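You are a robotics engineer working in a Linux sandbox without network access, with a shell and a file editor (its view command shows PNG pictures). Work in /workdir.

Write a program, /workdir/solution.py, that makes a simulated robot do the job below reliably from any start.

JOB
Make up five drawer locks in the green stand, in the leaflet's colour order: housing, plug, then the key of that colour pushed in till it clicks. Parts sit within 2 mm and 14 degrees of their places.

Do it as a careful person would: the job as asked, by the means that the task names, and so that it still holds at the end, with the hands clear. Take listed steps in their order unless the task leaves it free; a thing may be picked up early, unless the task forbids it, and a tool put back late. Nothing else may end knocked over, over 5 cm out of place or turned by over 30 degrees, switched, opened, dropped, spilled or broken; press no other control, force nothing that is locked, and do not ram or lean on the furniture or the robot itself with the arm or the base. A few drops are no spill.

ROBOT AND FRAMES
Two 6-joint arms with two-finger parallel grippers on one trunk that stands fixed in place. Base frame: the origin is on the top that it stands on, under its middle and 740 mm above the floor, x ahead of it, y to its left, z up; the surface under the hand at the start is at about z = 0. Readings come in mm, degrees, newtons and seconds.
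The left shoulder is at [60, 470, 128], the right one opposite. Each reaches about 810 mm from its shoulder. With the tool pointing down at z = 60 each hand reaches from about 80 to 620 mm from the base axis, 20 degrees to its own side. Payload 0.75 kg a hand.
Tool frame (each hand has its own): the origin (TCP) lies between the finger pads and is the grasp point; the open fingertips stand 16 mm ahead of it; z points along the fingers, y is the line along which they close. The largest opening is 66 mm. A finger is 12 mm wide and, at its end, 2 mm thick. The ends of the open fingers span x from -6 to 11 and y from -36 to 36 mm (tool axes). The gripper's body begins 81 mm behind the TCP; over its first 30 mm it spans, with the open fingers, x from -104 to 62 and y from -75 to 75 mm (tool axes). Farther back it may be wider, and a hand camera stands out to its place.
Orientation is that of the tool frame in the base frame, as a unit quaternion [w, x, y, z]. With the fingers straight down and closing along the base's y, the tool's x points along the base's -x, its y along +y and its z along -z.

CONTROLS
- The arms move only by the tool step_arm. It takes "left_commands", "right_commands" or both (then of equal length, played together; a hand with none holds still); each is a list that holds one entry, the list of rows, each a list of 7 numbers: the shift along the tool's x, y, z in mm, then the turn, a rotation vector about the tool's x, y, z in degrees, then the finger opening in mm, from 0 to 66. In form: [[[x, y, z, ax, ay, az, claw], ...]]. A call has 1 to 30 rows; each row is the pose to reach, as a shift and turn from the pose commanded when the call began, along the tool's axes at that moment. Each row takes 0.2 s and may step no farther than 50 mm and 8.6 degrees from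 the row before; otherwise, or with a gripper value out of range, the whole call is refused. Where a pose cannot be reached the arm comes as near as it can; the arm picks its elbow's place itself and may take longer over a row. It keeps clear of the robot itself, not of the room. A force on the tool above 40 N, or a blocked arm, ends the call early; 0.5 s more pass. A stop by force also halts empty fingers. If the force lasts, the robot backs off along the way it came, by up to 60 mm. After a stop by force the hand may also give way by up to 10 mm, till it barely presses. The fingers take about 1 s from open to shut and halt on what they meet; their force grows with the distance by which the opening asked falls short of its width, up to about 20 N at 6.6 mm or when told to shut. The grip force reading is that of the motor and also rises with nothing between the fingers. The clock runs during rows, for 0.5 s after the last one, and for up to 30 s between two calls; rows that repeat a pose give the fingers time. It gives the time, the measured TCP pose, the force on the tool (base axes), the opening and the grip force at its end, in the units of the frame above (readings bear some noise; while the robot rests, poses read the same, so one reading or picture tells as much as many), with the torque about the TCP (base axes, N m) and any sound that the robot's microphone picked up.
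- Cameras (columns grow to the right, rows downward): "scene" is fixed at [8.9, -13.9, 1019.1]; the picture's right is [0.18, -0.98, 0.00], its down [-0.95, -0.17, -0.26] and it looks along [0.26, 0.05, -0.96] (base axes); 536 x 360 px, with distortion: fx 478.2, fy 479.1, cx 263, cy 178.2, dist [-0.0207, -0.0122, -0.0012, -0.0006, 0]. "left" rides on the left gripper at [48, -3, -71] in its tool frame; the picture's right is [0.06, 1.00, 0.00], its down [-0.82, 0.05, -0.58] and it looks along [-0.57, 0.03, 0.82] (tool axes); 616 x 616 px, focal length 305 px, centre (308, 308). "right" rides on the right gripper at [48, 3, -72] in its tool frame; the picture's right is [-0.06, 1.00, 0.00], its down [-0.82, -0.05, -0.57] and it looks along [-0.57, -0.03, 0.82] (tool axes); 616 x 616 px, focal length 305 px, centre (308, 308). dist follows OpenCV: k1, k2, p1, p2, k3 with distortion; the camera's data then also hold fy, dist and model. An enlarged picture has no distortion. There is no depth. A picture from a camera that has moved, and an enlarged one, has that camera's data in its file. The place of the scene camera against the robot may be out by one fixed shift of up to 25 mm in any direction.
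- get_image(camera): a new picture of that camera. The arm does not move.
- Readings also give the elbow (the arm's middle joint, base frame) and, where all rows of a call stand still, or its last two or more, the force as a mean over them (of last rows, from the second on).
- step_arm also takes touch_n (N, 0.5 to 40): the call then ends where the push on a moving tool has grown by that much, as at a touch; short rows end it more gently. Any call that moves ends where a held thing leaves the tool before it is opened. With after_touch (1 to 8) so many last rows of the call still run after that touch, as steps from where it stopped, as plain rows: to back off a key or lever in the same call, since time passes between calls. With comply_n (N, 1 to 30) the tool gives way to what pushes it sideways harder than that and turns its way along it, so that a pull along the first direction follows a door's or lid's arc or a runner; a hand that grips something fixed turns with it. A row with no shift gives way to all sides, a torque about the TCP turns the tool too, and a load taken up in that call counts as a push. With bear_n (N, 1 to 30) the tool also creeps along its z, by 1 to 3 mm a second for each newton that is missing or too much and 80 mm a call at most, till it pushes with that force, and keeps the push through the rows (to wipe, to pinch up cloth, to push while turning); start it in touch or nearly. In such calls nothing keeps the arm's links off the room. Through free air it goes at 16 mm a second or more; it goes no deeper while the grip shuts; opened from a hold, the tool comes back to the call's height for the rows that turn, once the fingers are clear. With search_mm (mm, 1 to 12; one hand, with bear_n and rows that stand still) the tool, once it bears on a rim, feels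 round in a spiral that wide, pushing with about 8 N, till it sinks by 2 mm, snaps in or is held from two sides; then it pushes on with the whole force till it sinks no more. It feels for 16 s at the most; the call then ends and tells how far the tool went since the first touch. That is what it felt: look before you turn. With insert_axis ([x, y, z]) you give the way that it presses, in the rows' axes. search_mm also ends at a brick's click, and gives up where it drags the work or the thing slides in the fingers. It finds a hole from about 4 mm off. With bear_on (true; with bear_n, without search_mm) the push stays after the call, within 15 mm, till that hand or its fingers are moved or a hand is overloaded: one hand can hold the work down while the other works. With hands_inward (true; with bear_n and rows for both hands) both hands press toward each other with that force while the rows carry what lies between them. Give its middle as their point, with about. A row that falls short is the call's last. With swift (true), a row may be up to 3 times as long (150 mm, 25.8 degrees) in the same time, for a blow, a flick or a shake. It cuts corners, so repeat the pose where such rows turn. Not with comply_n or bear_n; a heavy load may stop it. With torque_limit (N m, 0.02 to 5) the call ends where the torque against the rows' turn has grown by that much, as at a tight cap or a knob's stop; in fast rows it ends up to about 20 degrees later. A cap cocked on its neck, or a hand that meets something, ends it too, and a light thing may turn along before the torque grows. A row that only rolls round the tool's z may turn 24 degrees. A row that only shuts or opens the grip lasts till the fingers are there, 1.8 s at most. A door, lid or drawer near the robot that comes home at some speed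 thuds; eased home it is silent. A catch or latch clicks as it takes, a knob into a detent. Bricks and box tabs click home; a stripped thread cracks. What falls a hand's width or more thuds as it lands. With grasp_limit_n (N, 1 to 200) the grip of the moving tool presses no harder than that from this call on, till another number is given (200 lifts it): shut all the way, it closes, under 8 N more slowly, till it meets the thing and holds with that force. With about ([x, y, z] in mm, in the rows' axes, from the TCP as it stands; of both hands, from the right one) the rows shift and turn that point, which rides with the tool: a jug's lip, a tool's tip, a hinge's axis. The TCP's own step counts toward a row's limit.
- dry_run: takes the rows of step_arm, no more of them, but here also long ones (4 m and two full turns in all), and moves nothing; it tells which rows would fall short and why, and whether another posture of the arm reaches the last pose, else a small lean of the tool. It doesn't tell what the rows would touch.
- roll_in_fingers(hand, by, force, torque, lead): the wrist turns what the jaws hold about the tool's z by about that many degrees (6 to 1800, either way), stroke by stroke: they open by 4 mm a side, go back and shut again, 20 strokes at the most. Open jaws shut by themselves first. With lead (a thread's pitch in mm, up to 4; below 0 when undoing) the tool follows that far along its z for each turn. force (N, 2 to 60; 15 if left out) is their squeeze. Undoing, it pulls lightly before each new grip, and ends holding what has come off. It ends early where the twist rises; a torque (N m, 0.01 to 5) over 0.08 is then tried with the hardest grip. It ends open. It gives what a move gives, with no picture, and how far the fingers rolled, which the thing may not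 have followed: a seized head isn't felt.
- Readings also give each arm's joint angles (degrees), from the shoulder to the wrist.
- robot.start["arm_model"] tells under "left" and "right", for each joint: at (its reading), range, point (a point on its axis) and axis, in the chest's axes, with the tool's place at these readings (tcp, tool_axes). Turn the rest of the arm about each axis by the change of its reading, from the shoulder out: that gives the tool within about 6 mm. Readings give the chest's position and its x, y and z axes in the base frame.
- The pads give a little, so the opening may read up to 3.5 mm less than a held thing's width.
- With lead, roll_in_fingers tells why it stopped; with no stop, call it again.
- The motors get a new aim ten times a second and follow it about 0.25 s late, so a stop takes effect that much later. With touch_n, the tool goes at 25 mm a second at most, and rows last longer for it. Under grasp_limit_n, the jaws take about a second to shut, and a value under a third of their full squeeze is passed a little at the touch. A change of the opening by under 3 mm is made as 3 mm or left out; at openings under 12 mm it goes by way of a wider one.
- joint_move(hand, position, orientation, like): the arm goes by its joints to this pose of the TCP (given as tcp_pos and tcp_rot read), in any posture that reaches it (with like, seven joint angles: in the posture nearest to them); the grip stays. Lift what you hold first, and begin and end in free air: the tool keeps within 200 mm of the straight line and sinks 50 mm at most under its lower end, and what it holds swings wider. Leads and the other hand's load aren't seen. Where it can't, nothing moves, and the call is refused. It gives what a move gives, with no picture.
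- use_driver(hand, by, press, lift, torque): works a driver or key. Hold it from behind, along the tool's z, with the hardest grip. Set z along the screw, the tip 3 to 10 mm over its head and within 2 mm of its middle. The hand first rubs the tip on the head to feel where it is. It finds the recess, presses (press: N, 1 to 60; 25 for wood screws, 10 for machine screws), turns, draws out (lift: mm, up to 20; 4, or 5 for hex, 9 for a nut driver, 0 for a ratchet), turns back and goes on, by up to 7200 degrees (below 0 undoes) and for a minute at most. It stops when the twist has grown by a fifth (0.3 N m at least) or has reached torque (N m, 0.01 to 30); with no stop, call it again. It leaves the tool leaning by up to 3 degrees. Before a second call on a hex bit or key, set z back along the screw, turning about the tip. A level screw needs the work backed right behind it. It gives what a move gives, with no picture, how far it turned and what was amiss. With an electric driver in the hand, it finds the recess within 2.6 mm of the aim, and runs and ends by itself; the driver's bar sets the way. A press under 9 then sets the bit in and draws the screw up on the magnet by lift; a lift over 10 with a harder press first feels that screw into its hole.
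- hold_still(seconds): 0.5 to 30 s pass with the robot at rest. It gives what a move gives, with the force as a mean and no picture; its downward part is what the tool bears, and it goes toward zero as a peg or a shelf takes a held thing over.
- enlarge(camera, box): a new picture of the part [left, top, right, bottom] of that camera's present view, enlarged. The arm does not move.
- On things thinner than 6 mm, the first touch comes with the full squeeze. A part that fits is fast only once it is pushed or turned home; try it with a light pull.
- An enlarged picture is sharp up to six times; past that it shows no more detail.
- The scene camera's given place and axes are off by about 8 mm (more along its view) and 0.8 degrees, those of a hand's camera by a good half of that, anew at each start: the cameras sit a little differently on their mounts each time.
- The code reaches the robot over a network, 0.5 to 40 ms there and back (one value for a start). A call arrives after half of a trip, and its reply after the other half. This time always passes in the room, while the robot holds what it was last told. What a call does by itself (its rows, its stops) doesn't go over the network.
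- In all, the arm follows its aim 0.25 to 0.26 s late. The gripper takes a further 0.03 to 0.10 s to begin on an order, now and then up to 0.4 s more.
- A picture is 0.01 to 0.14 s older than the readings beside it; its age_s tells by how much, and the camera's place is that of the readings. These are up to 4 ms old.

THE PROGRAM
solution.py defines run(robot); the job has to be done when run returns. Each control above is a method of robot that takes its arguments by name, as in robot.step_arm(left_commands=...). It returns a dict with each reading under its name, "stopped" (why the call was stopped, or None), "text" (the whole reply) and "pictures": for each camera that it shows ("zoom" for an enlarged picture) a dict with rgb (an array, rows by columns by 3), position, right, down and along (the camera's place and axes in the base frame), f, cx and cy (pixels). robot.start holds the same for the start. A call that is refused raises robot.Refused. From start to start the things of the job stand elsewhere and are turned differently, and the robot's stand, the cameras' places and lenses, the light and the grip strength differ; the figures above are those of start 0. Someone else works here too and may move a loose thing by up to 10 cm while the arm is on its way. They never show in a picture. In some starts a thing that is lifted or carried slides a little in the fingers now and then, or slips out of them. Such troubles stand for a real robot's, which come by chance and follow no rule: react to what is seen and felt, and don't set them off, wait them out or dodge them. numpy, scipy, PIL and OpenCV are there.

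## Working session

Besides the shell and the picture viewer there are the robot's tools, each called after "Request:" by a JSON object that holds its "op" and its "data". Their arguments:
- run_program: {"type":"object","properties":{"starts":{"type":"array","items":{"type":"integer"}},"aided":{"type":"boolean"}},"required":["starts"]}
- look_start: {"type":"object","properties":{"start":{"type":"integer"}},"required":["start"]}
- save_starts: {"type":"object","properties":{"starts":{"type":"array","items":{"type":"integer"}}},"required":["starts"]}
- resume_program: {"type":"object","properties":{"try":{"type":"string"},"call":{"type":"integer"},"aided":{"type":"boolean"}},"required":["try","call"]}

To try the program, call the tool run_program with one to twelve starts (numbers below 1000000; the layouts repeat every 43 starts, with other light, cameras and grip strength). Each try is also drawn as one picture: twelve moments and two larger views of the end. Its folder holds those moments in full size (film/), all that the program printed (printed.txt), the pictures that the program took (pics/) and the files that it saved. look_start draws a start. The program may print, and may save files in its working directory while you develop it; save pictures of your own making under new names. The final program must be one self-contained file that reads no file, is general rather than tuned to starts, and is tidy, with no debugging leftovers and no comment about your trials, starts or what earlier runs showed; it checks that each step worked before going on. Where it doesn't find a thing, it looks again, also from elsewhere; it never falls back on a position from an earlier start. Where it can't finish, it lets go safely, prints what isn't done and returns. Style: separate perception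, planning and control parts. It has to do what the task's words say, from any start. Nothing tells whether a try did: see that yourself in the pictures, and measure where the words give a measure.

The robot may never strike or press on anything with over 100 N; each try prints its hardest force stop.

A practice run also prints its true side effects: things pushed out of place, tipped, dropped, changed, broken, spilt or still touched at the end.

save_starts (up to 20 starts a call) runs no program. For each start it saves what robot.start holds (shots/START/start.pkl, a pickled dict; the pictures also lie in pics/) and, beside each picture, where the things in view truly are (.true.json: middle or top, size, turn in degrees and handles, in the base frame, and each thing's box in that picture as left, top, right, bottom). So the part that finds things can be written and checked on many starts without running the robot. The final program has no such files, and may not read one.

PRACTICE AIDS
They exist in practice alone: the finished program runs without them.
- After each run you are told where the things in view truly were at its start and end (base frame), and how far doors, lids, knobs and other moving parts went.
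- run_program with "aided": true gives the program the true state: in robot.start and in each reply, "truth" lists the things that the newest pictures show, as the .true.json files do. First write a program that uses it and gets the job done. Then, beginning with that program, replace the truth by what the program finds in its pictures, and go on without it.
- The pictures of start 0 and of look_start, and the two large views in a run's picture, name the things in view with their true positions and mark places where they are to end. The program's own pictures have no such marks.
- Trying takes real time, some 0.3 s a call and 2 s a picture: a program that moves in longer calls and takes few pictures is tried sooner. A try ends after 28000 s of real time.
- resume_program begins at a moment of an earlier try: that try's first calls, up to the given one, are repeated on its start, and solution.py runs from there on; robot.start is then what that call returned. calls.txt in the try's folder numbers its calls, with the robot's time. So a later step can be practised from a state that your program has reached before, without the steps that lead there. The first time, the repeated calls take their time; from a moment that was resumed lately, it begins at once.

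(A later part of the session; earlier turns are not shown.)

```bash
cd /workdir && ls . dev dev/src runs && wc -l dev/src/*.py dev/*.py
```

```text
.:
dev
pics
runs
shots
solution.py
start0
view

dev:
base0.py
build.py
c_finger.py
c_kin.py
c_stand.py
cam.py
kin.py
lg.py
logwrap.py
mont.py
src
standobs.pkl
stands.pkl
t1.py
t2.py
t3.py
t4.py
t5.py
t6.py
tab.py
tools.py
x1.py
x2.py
x3.py
xc.py

dev/src:
00_head.py
10_shapes.py
20_vision.py
25_models.py
30_calib.py
50_arm.py

runs:
002_start1
005_start0
006_start0
007_start0
008_start0
008_start7
009_start0
010_start17
010_start6
011_start17
011_start6
   68 dev/src/00_head.py
   26 dev/src/10_shapes.py
  204 dev/src/20_vision.py
   38 dev/src/25_models.py
   86 dev/src/30_calib.py
  165 dev/src/50_arm.py
   24 dev/base0.py
    8 dev/build.py
   37 dev/c_finger.py
   40 dev/c_kin.py
   47 dev/c_stand.py
   16 dev/cam.py
   26 dev/kin.py
   13 dev/lg.py
   28 dev/logwrap.py
   11 dev/mont.py
   10 dev/t1.py
   23 dev/t2.py
   26 dev/t3.py
   20 dev/t4.py
   13 dev/t5.py
    6 dev/t6.py
   16 dev/tab.py
   51 dev/tools.py
   24 dev/x1.py
   13 dev/x2.py
   27 dev/x3.py
   33 dev/xc.py
 1099 total
```

```bash
cd /workdir && cat dev/src/00_head.py dev/src/10_shapes.py dev/src/20_vision.py dev/src/25_models.py
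```

```text
import numpy as np
import cv2
from scipy.spatial.transform import Rotation

# ---------------------------------------------------------------- geometry

EX, EY, EZ = np.eye(3)
DOWN = np.diag([-1.0, 1.0, -1.0])


def unit(v):
    v = np.asarray(v, float)
    return v / np.maximum(np.linalg.norm(v, axis=-1, keepdims=True), 1e-9)


def turn(vector):
    """Rotation matrix of a rotation vector in degrees."""
    return cv2.Rodrigues(np.radians(np.asarray(vector, float)))[0]


def turn_of(matrix):
    """Rotation vector, in degrees, of a rotation matrix."""
    return Rotation.from_matrix(matrix).as_rotvec(degrees=True)


def wrap(angle, period=360.0):
    return (angle + period / 2) % period - period / 2


class Pose:
    """A rigid frame: origin p and axes R (as columns)."""

    def __init__(self, p=(0, 0, 0), R=np.eye(3)):
        self.p = np.array(p, float)
        self.R = np.array(R, float)

    def __mul__(self, other):
        return Pose(self.p + self.R @ other.p, self.R @ other.R)

    def __call__(self, points):
        return np.asarray(points, float) @ self.R.T + self.p

    def inv(self):
        return Pose(-self.R.T @ self.p, self.R.T)

    def shifted(self, shift):
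        return Pose(self.p + shift, self.R)

    def nudged(self, step):
        """Shifted by step[:3] and turned about its origin by step[3:], in the outer axes."""
        return Pose(self.p + step[:3], turn(step[3:]) @ self.R)

    def minus(self, other):
        return np.r_[self.p - other.p, turn_of(self.R @ other.R.T)]

    @property
    def yaw(self):
        return float(np.degrees(np.arctan2(self.R[1, 0], self.R[0, 0])))


def upright(x, y, z, yaw=0.0):
    return Pose((x, y, z), turn(EZ * yaw))


def orthonormal(matrix):
    u, _, vt = np.linalg.svd(matrix)
    return u @ vt


# ---------------------------------------------------------------- the things of the job, in millimetres

COLOURS = ("red", "green", "blue", "yellow", "white")

# The stand's frame lies in the middle of its top, with x from hole 1 to hole 5.
STAND_TOP, STAND_HALF_LENGTH, STAND_HALF_WIDTH, STAND_PLATE = 44.0, 130.0, 20.0, 8.0
STAND_LEG, STAND_FOOT_END, STAND_FOOT = 12.0, 152.0, 5.0
HOLE_PITCH, HOLE_RADIUS, HOLE_FLAT = 50.0, 9.6, 8.5
HOLE_X = HOLE_PITCH * np.arange(-2, 3)
STAND_BOXES = [((-STAND_HALF_LENGTH, -STAND_HALF_WIDTH, -STAND_PLATE), (STAND_HALF_LENGTH, STAND_HALF_WIDTH, 0))] + [
    ((min(s * a, s * b), -STAND_HALF_WIDTH, -STAND_TOP), (max(s * a, s * b), STAND_HALF_WIDTH, top))
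    for s in (-1, 1)
    for a, b, top in ((STAND_HALF_LENGTH - STAND_LEG, STAND_HALF_LENGTH, 0),
                      (STAND_HALF_LENGTH, STAND_FOOT_END, STAND_FOOT - STAND_TOP))]

# A finger's corners as x, distance outward from its pad, z in the tool frame.
FINGER_CORNERS = np.array([(8.6, 0, 16), (8.6, 1.7, 16), (-1.2, 0, 15.4), (-1.2, 1.7, 15.4), (11.3, 9.7, 0), (-6.8, 9.7, 0),
                           (28, 4, -42), (28, 27, -42), (-25, 6, -48), (-25, 27, -48)])
FINGERTIP = np.array([3.7, 0.0, 16.0])
FINGER_ROOT = np.array([(x, y, z) for x, z in ((29, -44), (27, -58), (-25, -48), (18, -70), (-18, -70)) for y in (5, 28)])


def finger_points(corners, width, side):
    return (corners + [0, width / 2, 0]) * [1, side, 1]


# ---------------------------------------------------------------- perception: pictures and edge fitting


class View:
    """A picture together with its camera."""

    def __init__(self, picture):
        axes = np.array([picture["right"], picture["down"], picture["along"]], float).T
        self.camera = Pose(picture["position"], orthonormal(axes))
        self.focal = np.array([picture["f"], picture.get("fy", picture["f"])], float)
        self.centre = np.array([picture["cx"], picture["cy"]], float)
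        self.dist = picture.get("dist")
        self.rgb = np.ascontiguousarray(picture["rgb"])
        self.size = np.array(self.rgb.shape[1::-1])
        self.hidden = np.zeros(self.rgb.shape[:2], np.uint8)
        self._tones = {}

    def tone(self, blur=0.7):
        """Logarithm of the smoothed colours, in which contrasts don't depend on the light."""
        blur = round(blur, 1)
        if blur not in self._tones:
            self._tones[blur] = np.log(cv2.GaussianBlur(self.rgb.astype(np.float32), (0, 0), blur) + 20)
        return self._tones[blur]

    def depth(self, points):
        return (np.asarray(points, float) - self.camera.p) @ self.camera.R[:, 2]

    def scale(self, point):
        """Pixels to the millimetre at a point."""
        return self.focal[0] / max(float(self.depth(point)), 10.0)

    def project(self, points):
        local = (np.asarray(points, float) - self.camera.p) @ self.camera.R
        xy = local[..., :2] / np.maximum(local[..., 2:], 1.0)
        if self.dist is not None:
            k1, k2, p1, p2, k3 = self.dist
            x, y = xy[..., 0], xy[..., 1]
            r = np.minimum(x * x + y * y, 1.5)
            gain = 1 + r * (k1 + r * (k2 + r * k3))
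            xy = np.stack([x * gain + 2 * p1 * x * y + p2 * (r + 2 * x * x),
                           y * gain + 2 * p2 * x * y + p1 * (r + 2 * y * y)], -1)
        return xy * self.focal + self.centre

    def ray(self, uv):
        xy = (np.asarray(uv, float) - self.centre) / self.focal
        return np.concatenate([xy, np.ones_like(xy[..., :1])], -1) @ self.camera.R.T

    def on_level(self, uv, z):
        ray = self.ray(uv)
        return self.camera.p + ray * (z - self.camera.p[2]) / np.minimum(ray[..., 2:], -1e-3)

    def shows(self, uv, margin=3):
        inside = np.all((uv >= margin) & (uv < self.size - margin), -1)
        at = np.clip(uv, 0, self.size - 1).astype(int)
        return inside & (self.hidden[at[..., 1], at[..., 0]] == 0)

    def hide(self, points):
        """Marks the outline of a convex body as not to be looked at."""
        hull = cv2.convexHull(np.clip(self.project(points), -2e4, 2e4).astype(np.int32))
        cv2.fillConvexPoly(self.hidden, hull, 1)


def sample(image, uv):
    """Bilinear samples of an image; uv counts from the picture's corner."""
    uv = np.asarray(uv, np.float32) - 0.5
    flat = uv.reshape(-1, 2)
    count = len(flat)
    flat = np.pad(flat, ((0, -count % 512), (0, 0))).reshape(-1, 512, 2)
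    out = cv2.remap(image, flat, None, cv2.INTER_LINEAR, borderMode=cv2.BORDER_REPLICATE)
    return out.reshape(-1, *image.shape[2:])[:count].reshape(*uv.shape[:-1], *image.shape[2:])


def strokes(points, gap, closed=False, dark=0):
    """Edge samples along a polyline, as rows of point, tangent and dark side (1 left, -1 right, 0 either)."""
    points = np.asarray(points, float)
    if closed:
        points = np.vstack([points, points[:1]])
    rows = []
        n = max(1, int(round(np.linalg.norm(b - a) / gap)))
        at = a + (np.arange(n)[:, None] + 0.5) / n * (b - a)
        rows.append(np.c_[at, np.tile(unit(b - a), (n, 1)), np.full(n, dark)])
    return np.vstack(rows)


def ring(radius, z, count, dark=0):
    """Edge samples of a level circle round the z axis; its inside is on the left."""
    a = (np.arange(count) + 0.5) * 2 * np.pi / count
    c, s, zero = np.cos(a), np.sin(a), np.zeros(count)
    return np.c_[radius * c, radius * s, zero + z, -s, c, zero, zero + dark]


def placed(edges, pose):
    return np.c_[pose(edges[:, :3]), edges[:, 3:6] @ pose.R.T, edges[:, 6]]


def behind_box(points, eye, low, high):
    """Which points a box hides from the eye."""
    way = eye - points
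    way = np.where(np.abs(way) < 1e-9, 1e-9, way)
    a, b = (np.array(low) + 0.05 - points) / way, (np.array(high) - 0.05 - points) / way
    enter, leave = np.minimum(a, b).max(1), np.maximum(a, b).min(1)
    return (enter < leave) & (leave > 0) & (enter < 1)


def image_edges(view, edges):
    """Where edge samples fall in a view, and the normals that point to their right side."""
    uv = view.project(edges[:, :3])
    along = unit(view.project(edges[:, :3] + 0.1 * edges[:, 3:6]) - uv)
    return uv, np.c_[-along[:, 1], along[:, 0]]


def contrast(change, dark):
    """Strength, 0 to 1, of colour steps; a step with the wrong side dark counts for nothing."""
    size = (change ** 2).mean(-1) + 2 * change.var(-1)
    size = size * (change.sum(-1) * dark >= 0)
    return size / (size + 0.045 ** 2), np.sqrt(size)


def edge_peaks(view, uv, normal, dark, reach):
    """Offsets and strengths of the colour steps on each normal, within reach pixels."""
    step = max(1.0, round(reach / 10))
    half = int(np.ceil(reach / step)) + 2
    offsets = np.arange(-half, half + 1) * step
    at = uv[:, None] + offsets[None, :, None] * normal[:, None]
    along = (normal[:, ::-1] * [1, -1])[:, None] * 1.5 * step
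    image = view.tone(0.7 * step)
    profile = (sample(image, at - along) + sample(image, at) + sample(image, at + along)) / 3
    strength, size = contrast(profile[:, 2:] - profile[:, :-2], dark[:, None])
    before, here, after = size[:, :-2], size[:, 1:-1], size[:, 2:]
    peak = (here > before) & (here >= after)
    fine = 0.5 * (before - after) / np.minimum(before - 2 * here + after, -1e-9)
    return offsets[2:-2] + np.where(peak, fine, 0) * step, peak * strength[:, 1:-1] * (0.8 + 0.2 * here / (here + 0.2))


class Fit:
    """Result of an edge fit: the pose, the share of edges met, and how many were in sight."""

    def __init__(self, pose, score=0.0, count=0, information=None):
        self.pose, self.score, self.count, self.information = pose, score, count, information

    @property
    def evidence(self):
        return (self.score - 0.3) * self.count


def fit_edges(sights, pose, slack, reaches, prior=None):
    """Moves a pose till the edges of its model lie on the colour steps of the pictures.

    sights are pairs of a view and a model, which gives the edges that an eye in the model's frame sees.
    slack is the expected error of the prior pose in mm and degrees, reaches the search widths in mm.
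    """
    prior = pose if prior is None else prior
    stiffness = 1 / np.maximum(np.asarray(slack, float), 1e-3) ** 2
    fit = Fit(pose)
    for reach in reaches:
        found = []
        for view, model in sights:
            edges = placed(model(pose.inv()(view.camera.p)), pose)
            uv, normal = image_edges(view, edges)
            keep = view.shows(uv) & (view.depth(edges[:, :3]) > 15)
            if keep.sum() < 3:
                continue
            edges, uv, normal = edges[keep], uv[keep], normal[keep]
            pixels = max(2.5, reach * view.scale(edges[:, :3].mean(0)))
            gradient = np.stack([((view.project(edges[:, :3] + 0.01 * e) - uv) * normal).sum(1) for e in np.eye(3)], 1)
            jac = 100 * np.c_[gradient, np.radians(np.cross(edges[:, :3] - pose.p, gradient))]
            found.append((jac, *edge_peaks(view, uv, normal, edges[:, 6], pixels), pixels))
        if not found:
            return Fit(pose)
        step, off = np.zeros(6), pose.minus(prior)
        for share in (0.6, 0.45, 0.33, 0.25, 0.25):
            lhs, rhs, met = np.diag(stiffness), -stiffness * off, []
            for jac, offsets, strengths, pixels in found:
                sigma = max(0.8, share * pixels)
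                liking = strengths * np.exp(-0.5 * ((offsets - (jac @ step)[:, None]) / sigma) ** 2)
                best = liking.argmax(1)[:, None]
                liking, target = np.take_along_axis(liking, best, 1)[:, 0], np.take_along_axis(offsets, best, 1)[:, 0]
                weight = liking / sigma ** 2
                lhs, rhs = lhs + jac.T @ (jac * weight[:, None]), rhs + jac.T @ (weight * target)
                met.append(liking)
            step = np.linalg.solve(lhs, rhs)
        met = np.concatenate(met)
        pose = pose.nudged(step)
        fit = Fit(pose, float(met.mean()), len(met), lhs)
    return fit


def slide_scores(view, edges, shifts, blur):
    """How well edges meet the picture's colour steps under each of some shifts in space."""
    uv, normal = image_edges(view, edges)
    at = view.project(edges[None, :, :3] + shifts[:, None])
    image, side = view.tone(blur), normal * blur * 1.4
    strength, size = contrast(sample(image, at + side) - sample(image, at - side), edges[:, 6])
    seen = view.shows(at)
    strength = 0.5 * strength + 0.5 * size / (size + 0.15)
    return ((strength - 0.2) * seen).mean(1)


def level_grid(span, step):
    a = np.arange(-span, span + step / 2, step)
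    return np.stack([*np.meshgrid(a, a), np.zeros((len(a), len(a)))], -1).reshape(-1, 3)


# ---------------------------------------------------------------- perception: edge models


def finger_model(width):
    outline = np.array([(11.3, 9.7, 0), (8.6, 1.55, 16), (8.6, -0.1, 16), (-1.15, -0.1, 15.4), (-16.1, 4.15, -25)])
    edges = np.vstack([strokes(finger_points(outline, width, side), 1.0, dark=side) for side in (1, -1)])
    return lambda eye: edges


def flatted_ring(radius, flat, z, count):
    """Edge samples of a circle with two flats at x = +-flat."""
    edges = ring(radius, z, count)
    cut = np.abs(edges[:, 0]) > flat
    edges[cut, 0] = np.sign(edges[cut, 0]) * flat
    edges[cut, 3:6] = np.sign(edges[cut, :1]) * EY
    return edges


def stand_model(gap=3.0, filled=0):
    """Edges of the stand; the first so many holes hold a housing."""
    x, y, inner = STAND_HALF_LENGTH, STAND_HALF_WIDTH, STAND_HALF_LENGTH - STAND_LEG
    foot, floor = STAND_FOOT - STAND_TOP, -STAND_TOP
    parts = [strokes([(-x, -y, 0), (x, -y, 0), (x, y, 0), (-x, y, 0)], gap, closed=True)]
    for s in (1, -1):
        parts.append(strokes([(-inner, s * y, floor), (-inner, s * y, -STAND_PLATE), (inner, s * y, -STAND_PLATE),
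                              (inner, s * y, floor)], 1.3 * gap))
        parts.append(strokes([(s * x, -y, 0), (s * x, -y, foot), (s * STAND_FOOT_END, -y, foot),
                              (s * STAND_FOOT_END, y, foot), (s * x, y, foot), (s * x, y, 0)], gap))
    for hole in HOLE_X[filled:]:
        parts.append(placed(flatted_ring(HOLE_RADIUS, HOLE_FLAT, 0, int(np.clip(72 / gap, 12, 64))), Pose((hole, 0, 0))))
    edges = np.vstack(parts)

    def model(eye):
        return edges[~np.any([behind_box(edges[:, :3], eye, *box) for box in STAND_BOXES], 0)]

    return model
```

```bash
cd /workdir && cat dev/src/30_calib.py dev/src/50_arm.py dev/xc.py dev/x3.py dev/logwrap.py dev/lg.py dev/tools.py dev/build.py
```

```text
# ---------------------------------------------------------------- perception: calibration


def find_eye(views, widths):
    """The hand camera's true place in the tool frame, from pictures of the fingers, or None."""
    sights = [(view, finger_model(width)) for view, width in zip(views, widths)]
    steps = np.arange(-14, 14.1, 1.75)
    shifts = np.stack(np.meshgrid(steps, steps, steps), -1).reshape(-1, 3)
    scores = sum(slide_scores(view, model(None)[::3], shifts, 1.2 * view.scale(16 * EZ)) for view, model in sights)
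    fit = fit_edges(sights, Pose(shifts[scores.argmax()]), [4, 4, 4, 0.3, 0.3, 0.3], [3, 2, 1.5, 1, 0.6, 0.4], Pose())
    return fit.pose.inv() * views[0].camera if fit.score > 0.6 else None


def search_stand(view, guess, span, swing, filled=0):
    """Looks for the stand within span mm and swing degrees of a guess."""
    coarse, shifts = stand_model(8.0, filled), level_grid(span, 3.0)
    blur = max(0.8, 1.5 * view.scale(guess.p))
    starts = []
    for yaw in np.arange(-swing, swing + 1, 2.5):
        pose = guess.nudged(np.r_[0, 0, 0, 0, 0, yaw])
        scores = slide_scores(view, placed(coarse(pose.inv()(view.camera.p)), pose), shifts, blur)
        starts.append((scores.max(), pose.shifted(shifts[scores.argmax()])))
    starts.sort(key=lambda start: -start[0])
    poses = [pose for _, pose in starts[:3]]
    poses += [poses[0] * Pose((x, 0, 0)) for x in HOLE_X if 0 < abs(x) <= span]
    sights = [(view, stand_model(3.0, filled))]
    fits = [fit_edges(sights, pose, [15, 15, 12, 3, 3, 4], [8, 6, 5, 4, 3, 2, 1.5, 1]) for pose in poses]
    return max(fits, key=lambda fit: fit.evidence)


class Calibration:
    """The stand's place and the errors of the joint readings, from all sightings of the stand so far."""

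    def __init__(self, arms):
        self.arms = arms
        self.sightings = []
        self.state = np.zeros(3 + 9 * len(arms))
        self.spread = np.r_[1e3, 1e3, 1e2, np.tile([1.5, 1.0, 1.0, 2.0, 1.5, 2.0, 0.3, 0.3, 0.3], len(arms))]

    @property
    def stand(self):
        return upright(self.state[0], self.state[1], STAND_TOP, self.state[2])

    def add(self, arm, view, fit):
        if not self.sightings:
            self.state[:3] = *fit.pose.p[:2], fit.pose.yaw
        lever = np.eye(6)
        lever[:3, 3:] = np.radians(np.cross(np.eye(3), fit.pose.p - view.camera.p)).T
        noise = 9 * np.linalg.inv(fit.information) + lever @ np.diag([0.4] * 3 + [0.1] * 3) ** 2 @ lever.T
        self.sightings.append((arm, arm.q.copy(), view.camera.inv() * fit.pose, np.linalg.inv(noise)))
        for _ in range(2):
            self.improve()

    def improve(self):
        lhs, rhs = np.diag(self.spread ** -2.0), -self.state / self.spread ** 2
        for arm, q, seen, weight in self.sightings:
            first = 3 + 9 * self.arms.index(arm)
            tool, axes, points = arm.chain.links(q + self.state[first:first + 6])
            stand = tool * arm.eye.twisted(self.state[first + 6:first + 9]) * seen
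            axes, points = np.vstack([axes, tool.R.T]), np.vstack([points, np.tile(tool(FINGERTIP), (3, 1))])
            jac = np.zeros((6, len(self.state)))
            jac[[0, 1, 5], [0, 1, 2]] = -1
            jac[:, first:first + 9] = np.vstack([np.radians(np.cross(axes, stand.p - points)).T, axes.T])
            error = stand.minus(self.stand)
            trusted = weight / (1 + error @ weight @ error / 60)
            lhs, rhs = lhs + jac.T @ trusted @ jac, rhs - jac.T @ trusted @ error
        self.state = self.state + np.linalg.solve(lhs, rhs)
        for k, arm in enumerate(self.arms):
            arm.offset, arm.eye.twist = np.split(self.state[3 + 9 * k:12 + 9 * k], [6])


class Eye:
    """A hand camera's place in the tool frame: as the robot gives it, and as it was measured."""

    def __init__(self, given):
        self.given = self.measured = given
        self.twist = np.zeros(3)

    def twisted(self, twist):
        return Pose(FINGERTIP, turn(twist)) * self.measured.shifted(-FINGERTIP)

    @property
    def pose(self):
        return self.twisted(self.twist)


# ---------------------------------------------------------------- control

JOINTS = [0, 1, 3, 4, 5, 6]
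DEAD_BAND = np.array([0.12, 0.8, 0.48, 0.2, 0.25, 0.2])


class Chain:
    """Kinematics of one arm, from the model that the robot gives of itself."""

    def __init__(self, start, side):
        model = start["arm_model"][side]
        chest = Pose(start["chest position"], orthonormal(np.array(start["chest axes"]).T))
        self.rest = np.array(model["at"])[JOINTS]
        self.low, self.high = np.array(model["range"])[JOINTS].T
        self.points = chest(np.array(model["point"])[JOINTS])
        self.axes = unit(np.array(model["axis"])[JOINTS] @ chest.R.T)
        self.tool = chest * Pose(model["tcp"], orthonormal(np.array(model["tool_axes"]).T))

    def links(self, q):
        R, t = np.eye(3), np.zeros(3)
        axes, points = np.empty((6, 3)), np.empty((6, 3))
        for j in range(6):
            axes[j], points[j] = R @ self.axes[j], R @ self.points[j] + t
            R = R @ turn(self.axes[j] * (q[j] - self.rest[j]))
            t = points[j] - R @ self.points[j]
        return Pose(t, R) * self.tool, axes, points

    def pose(self, q):
        return self.links(q)[0]

    def jacobian(self, q):
        tool, axes, points = self.links(q)
        return tool, np.vstack([np.radians(np.cross(axes, tool.p - points)).T, axes.T])

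    def solve(self, goal, seed):
        q = np.array(seed, float)
        for _ in range(30):
            tool, jac = self.jacobian(q)
            step = np.linalg.solve(jac.T @ jac + 1e-4 * np.eye(6), jac.T @ goal.minus(tool))
            q += step * min(1.0, 25.0 / max(np.abs(step).max(), 1e-9))
            if np.abs(step).max() < 2e-3:
                return q
        return None

    def reach(self, goal):
        """Joint angles for a pose in the arm's usual posture, or None."""
        wrist = goal(-200 * EZ) - self.points[1]
        if not 110 < np.linalg.norm(wrist) < 600:
            return None
        seed = np.array([0.0, 10.0, 75.0, 0.0, 85.0, 0.0])
        out = self.pose(seed).p - self.points[0]
        seed[0] = wrap(np.degrees(np.arctan2(wrist[1], wrist[0]) - np.arctan2(out[1], out[0]))) * np.sign(self.axes[0, 2])
        tool, axes, _ = self.links(seed)
        seed[5] = turn_of(goal.R @ tool.R.T) @ axes[5]
        q = self.solve(goal, seed)
        if q is None:
            return None
        q[5] = wrap(q[5])
        return q if np.all(q > self.low + 5) and np.all(q < self.high - 5) and q[4] > 12 else None


class Arm:
    """One arm with its gripper and camera. q are the motors' readings, q + offset the true joint angles."""

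    def __init__(self, robot, side):
        self.robot, self.side = robot, side
        self.sign = 1 if side == "left" else -1
        self.chain = Chain(robot.start, side)
        self.claw = 66.0
        self.lag, self.offset = np.zeros(6), np.zeros(6)
        self.read(robot.start)
        self.eye = Eye(self.chain.pose(self.q).inv() * View(robot.start["pictures"][side]).camera)

    @property
    def pose(self):
        return self.chain.pose(self.q + self.offset)

    def read(self, reply):
        self.reply = reply
        w, x, y, z = reply[self.side + "_tcp_rot"]
        read = Pose(reply[self.side + "_tcp_pos"], Rotation.from_quat([x, y, z, w]).as_matrix())
        q = np.array(reply[self.side + "_joint angles"])[JOINTS]
        tool, jac = self.chain.jacobian(q)
        self.q = q + np.linalg.solve(jac.T @ jac + np.eye(6), jac.T @ read.minus(tool))
        self.width = reply[self.side + "_grip_width"]
        self.force = np.array(reply[self.side + "_contact_force"])

    def look(self, at=None, size=None):
        """A picture from the hand; with a point and a size in mm, an enlarged one of that spot."""
        if at is None:
            picture = self.robot.get_image(camera=self.side)["pictures"][self.side]
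        else:
            whole = View(self.robot.start["pictures"][self.side])
            whole.camera = self.pose * self.eye.pose
            half = int(np.clip(size / 2 * whole.scale(at), whole.size[0] / 12, whole.size[0] / 2))
            u, v = np.clip(whole.project(at), half, whole.size - half).astype(int).tolist()
            picture = self.robot.enlarge(camera=self.side, box=[u - half, v - half, u + half, v + half])["pictures"]["zoom"]
        view = View(picture)
        q = self.chain.solve(view.camera * self.eye.given.inv(), self.q)
        if q is not None:
            self.lag, self.q = self.lag + self.q - q, q
        view.camera = self.pose * self.eye.pose
        for side in (1, -1):
            for corners in (FINGER_CORNERS, FINGER_ROOT):
                view.hide(self.pose(finger_points(corners, self.width, side)))
        margin = 2 * int(0.25 * view.scale(self.pose(FINGERTIP))) + 3
        view.hidden = cv2.dilate(view.hidden, np.ones((margin, margin), np.uint8))
        return view

    def send(self, aims, claw=None, **options):
        """Plays rows whose aims are given as motor angles."""
        if claw is not None:
            self.claw = float(claw)
        back = self.chain.pose(self.q + self.lag).inv()
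        rows = []
        for aim in aims:
            step = back * self.chain.pose(aim)
            rows.append([float(v) for v in (*step.p, *turn_of(step.R), self.claw)])
        before = self.q
        reply = self.robot.step_arm(**{self.side + "_commands": [rows]}, **options)
        self.read(reply)
        moved = self.q - before
        trust = np.clip((np.abs(moved) - 0.1) / 3.0, 0, 1) * 0.7 + 0.3 * (np.abs(moved) > 0.1)
        self.lag = aims[-1] - self.q
        self.lag += trust * (np.sign(moved) * DEAD_BAND - self.lag)
        return reply

    def grip(self, opening, **options):
        return self.send([self.q + self.lag] * 3, opening, **options)

    def line(self, goal, step=35.0, swing=6.5):
        start = self.pose
        gap = goal.minus(start)
        n = int(max(1, np.ceil(np.linalg.norm(gap[:3]) / step), np.ceil(np.linalg.norm(gap[3:]) / swing)))
        path = [self.q + self.offset]
        for k in range(1, n + 1):
            path.append(self.chain.solve(start.nudged(gap * k / n), path[-1]))
        return path

    def arc(self, q):
        """True joint angles along the straight way to q in joint space, a row apart."""
        start = self.q + self.offset
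        fine = [self.chain.pose(start + t * (q - start)) for t in np.linspace(0, 1, 13)]
        gaps = np.array([b.minus(a) for a, b in zip(fine, fine[1:])])
        n = 12 * max(np.linalg.norm(gaps[:, :3], axis=1).max() / 33, np.linalg.norm(gaps[:, 3:], axis=1).max() / 6.3)
        return list(np.linspace(start, q, int(np.ceil(n)) + 1 + (n < 1)))

    def follow(self, path, claw=None, **options):
        for first in range(0, len(path) - 1, 28):
            lag, aims = self.lag.copy(), []
            piece = path[first:first + 29]
            for a, b in zip(piece, piece[1:]):
                way = np.sign(b - a) * (np.abs(b - a) > 0.02)
                lag += way * np.maximum(0.85 * DEAD_BAND - way * lag, 0)
                aims.append(b - self.offset + lag)
            reply = self.send(aims + aims[-1:], claw, **options)
        return reply

    def go(self, goal, claw=None, step=35.0, **options):
        return self.follow(self.line(goal, step), claw, **options)

    def swing(self, goal, claw=None):
        return self.follow(self.arc(self.chain.reach(goal)), claw)

np.set_printoptions(suppress=True,precision=2,linewidth=150)
def tp(x,y,z,yaw=0,tx=0,ty=0): return Pose((x,y,z),turn([tx,ty,0])@turn(EZ*yaw)@DOWN)
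def viewpoint(arm,target,distance,R,up=24):
    cam=arm.eye.pose; d=cam.R@[0,-np.sin(np.radians(up)),np.cos(np.radians(up))]
    return Pose(np.array(target)-R@(cam.p+distance*d),R)
def park(A): A.swing(tp(270,A.sign*480,240),claw=66)
def calibrate(robot):
    L=Arm(robot,'left'); R=Arm(robot,'right'); C=Calibration([L,R])
    park(R)
    for A in (L,R):
        A.swing(viewpoint(A,C.stand.p if C.sightings else [240,0,44],270,tp(0,0,0,0,-25*A.sign,0).R))
        vs=[];ws=[]
        for w in (24,66):
            A.grip(w); v=A.look(A.pose([3,0,5]),60) if w<30 else A.look()
            v.camera=A.eye.given; v.hidden[:]=0; vs.append(v); ws.append(A.width)
        A.eye.measured=find_eye(vs,ws)
        v=A.look()
        if C.sightings: f=search_stand(v,C.stand,40,7.5)
        else:
            f=search_stand(v,upright(250,0,STAND_TOP,-90),130,10)
            A.swing(viewpoint(A,f.pose.p,250,tp(0,0,0,0,-25*A.sign,0).R)); v=A.look(); f=search_stand(v,f.pose,100,5)
        C.add(A,v,f)
        for (along,dist,yaw,tx,ty) in [(-40,230,0,-15,0),(-80,170,60,-10,-10),(-90,170,-60,-15,10),(-60,150,0,-5,15),(-110,150,20,15,-10),(-20,170,-20,-30,-5),(-100,130,0,-10,0)]:
            t=C.stand([along*A.sign,0,0]); q=None
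            for extra in (0,10,20,30):
                g=viewpoint(A,t,dist,tp(0,0,0,yaw*A.sign,(tx-extra)*A.sign,ty).R); q=A.chain.reach(g)
                if q is not None and q[2]>25: break
            if q is None or g.p[2]<85: continue
            A.follow(A.arc(q)); v=A.look(); f=search_stand(v,C.stand,15,2.5); e=f.pose.minus(C.stand)
            if f.score>0.5: C.add(A,v,f)
            robot.note(cal=(A.side,f.score,f.count,e))
        park(A)
    return L,R,C
def run(robot):
    L,R,C=calibrate(robot)
    print(C.state)
    def rec(A,v,**k): robot.note(cam=(v.camera.p,v.camera.R),tool=(A.pose.p,A.pose.R),width=A.width,side=A.side,stand=(C.stand.p,C.stand.R),**k)
    truth={}
    def seen(r):
        for t in r.get('truth',[]): truth[t['name'],tuple(t['centre'])]=t
    # survey
    for A,pts in ((R,[(130,-90),(230,-330),(330,-330),(400,-300),(330,-90),(230,-90)]),(L,[(130,130),(230,130),(330,130),(410,130),(410,380),(330,380),(230,380),(170,310)])):
        for x,y in pts:
            A.swing(tp(x,y,170,0,0,-8)); rec(A,A.look(),kind='survey'); seen(robot.log[-2][2])
        if A is R:
            A.swing(tp(260,-120,230,0,0,-50)); rec(A,A.look(),kind='leaflet');seen(robot.log[-2][2])
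        park(A)
    for t in truth.values():
        if 'plug' in t['name'] and 'holder' not in t['name'] or 'housing' in t['name']:
            c=np.array(t['centre']); 
            if c[1]<-20: continue
            for dist,up,yaw,ty in ((135,12,0,0),(150,-10,40,0)):
                g=viewpoint(L,c,dist,tp(0,0,0,yaw,-10 if c[1]<100 else 0,ty).R,up)
                if g.p[2]<75: g.p[2]=75
                q=L.chain.reach(g)
                if q is None or g.p[0]>400: continue
                L.follow(L.arc(q)); rec(L,L.look(c,55),kind='part',truth=t)

    park(L)
    robot.note(truths=list(truth.values()))

class _Logged:
    def __init__(s, robot):
        s._r = robot; s.start = robot.start; s.Refused = robot.Refused; s.log = []
        s._add('start', {}, robot.start)
    def _add(s, name, kw, r):
        o = {k: v for k, v in r.items() if k != 'pictures'}
        o['pictures'] = {c: {k: v for k, v in p.items() if k != 'rgb'} for c, p in r.get('pictures', {}).items()}
        s.log.append((name, kw, o))
    def note(s, **kw):
        s.log.append(('note', kw, {'pictures': {}}))
    def __getattr__(s, name):
        f = getattr(s._r, name)
        def call(**kw):
            try:
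                r = f(**kw)
            except s.Refused as e:
                s.log.append((name, kw, {'refused': str(e), 'pictures': {}})); raise
            s._add(name, kw, r); return r
        return call
_run = run
def run(robot):
    import pickle
    r = _Logged(robot)
    try:
        _run(r)
    finally:
        pickle.dump(r.log, open('log.pkl', 'wb'))
import pickle,glob,cv2,os,numpy as np
def load(d):
    log=pickle.load(open(d+'/log.pkl','rb'))
    files=sorted(glob.glob(d+'/pics/*.png'),key=lambda f:(int(os.path.basename(f).split('_')[0]),f))
    i=0
    for n,kw,r in log:
        for c in sorted(r['pictures']):
            if i<len(files) and files[i].endswith(c+'.png'):
                r['pictures'][c]['file']=files[i]
            i+=1
    return log
def rgb(p):
    p=dict(p); p['rgb']=cv2.imread(p['file'])[:,:,::-1].copy(); return p
import sys,glob,json,os; sys.path.insert(0,'/workdir/dev')
import lg
from mont import mont
for _f in sorted(glob.glob('/workdir/dev/src/*.py')): exec(compile(open(_f).read(),_f,'exec'))
from scipy.optimize import least_squares
np.set_printoptions(suppress=True,precision=2,linewidth=170)
def vw(p): return View(lg.rgb(p))
def ldv(f):
    p=json.load(open(f[:-4]+'.json')); p['file']=f; return vw(p)
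def draw(view,edges,im=None,col=(0,255,255),sc=1,gain=1.0):
    if im is None: im=cv2.resize(np.clip(view.rgb[:,:,::-1]*gain,0,255).astype(np.uint8),None,fx=sc,fy=sc,interpolation=cv2.INTER_CUBIC)
    if len(edges):
        uv=view.project(edges[:,:3])
        for p,ok in zip(uv,view.shows(uv)):
            if ok: cv2.circle(im,tuple(((p*sc-0.5)*16).astype(int)),14,col,-1,cv2.LINE_AA,4)
    return im
def shape_fit(items,model,par,free,reaches,slack=None,verbose=True):
    """items: list of dict(views=[(view,extra)],pose); model(par,eye,extra)->(edges,keepmask). Joint fit of poses and shape."""
    par=dict(par)
    for reach in reaches:
        n=len(free); H=np.eye(n)*1e-2; g=np.zeros(n); blocks=[]; tot=[]
        for it in items:
            pose=it['pose']; rows=[]
            for view,ex in it['views']:
                eye=pose.inv()(view.camera.p); e0,keep=model(par,eye,ex); e=placed(e0,pose)
                uv,nr=image_edges(view,e); keep=keep&view.shows(uv)
                if keep.sum()<3: continue
                e,uv,nr=e[keep],uv[keep],nr[keep]
                px=max(2.5,reach*view.scale(e[:,:3].mean(0)))
                o,s=edge_peaks(view,uv,nr,e[:,6],px); sg=max(0.8,px*0.4)
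                l=s*np.exp(-.5*(o/sg)**2); b=l.argmax(1); ii=np.arange(len(b)); l=l[ii,b]; t=o[ii,b]; tot.append(l)
                Jp=np.stack([((view.project(pose.nudged(d*0.01)(e0[keep,:3]))-uv)*nr).sum(1)*100 for d in np.eye(6)],1)
                Js=np.zeros((len(t),n))
                for k,nm in enumerate(free):
                    q=dict(par); q[nm]+=0.01
                    Js[:,k]=((view.project(pose(model(q,eye,ex)[0][keep,:3]))-uv)*nr).sum(1)*100
                rows.append((Jp,Js,t,l/sg**2))
            Jp,Js,t,w=[np.concatenate(x) for x in zip(*rows)]
            st=1/np.array(it.get('slack',slack or [20]*6))**2; off=pose.minus(it.get('prior',pose))
            A=Jp.T@(Jp*w[:,None])+np.diag(st); B=Jp.T@(Js*w[:,None]); a=Jp.T@(w*t)-st*off; Ai=np.linalg.inv(A)
            H+=Js.T@(Js*w[:,None])-B.T@Ai@B; g+=Js.T@(w*t)-B.T@Ai@a; blocks.append((Ai,B,a))
        d=np.linalg.solve(H,g)
        for k,nm in enumerate(free): par[nm]+=d[k]
        for it,(Ai,B,a) in zip(items,blocks): it['pose']=it['pose'].nudged(Ai@(a-B@d))
    if verbose: print('score %.2f'%np.concatenate(tot).mean(),' '.join('%s=%.2f(%.2f)'%(k,par[k],s) for k,s in zip(free,np.sqrt(np.diag(np.linalg.inv(H))))))
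    return par
def line(a,b,n,dark=0):
    a=np.array(a,float);b=np.array(b,float)
    return np.c_[a+(np.arange(n)[:,None]+.5)/n*(b-a),np.tile(unit(b-a),(n,1)),np.full(n,dark)]
def tool_of(r,side):
    w,x,y,z=r[side+'_tcp_rot']; return Pose(r[side+'_tcp_pos'],Rotation.from_quat([x,y,z,w]).as_matrix())
import sys,glob
final='--final' in sys.argv
extra=[a for a in sys.argv[1:] if a.endswith('.py')]
src=''.join(open(f).read() for f in sorted(glob.glob('dev/src/*.py')))
for f in extra: src+='\n'+open(f).read()
if not final: src+=open('dev/logwrap.py').read()
open('solution.py','w').write(src.rstrip()+'\n')
compile(src,'solution.py','exec')
```

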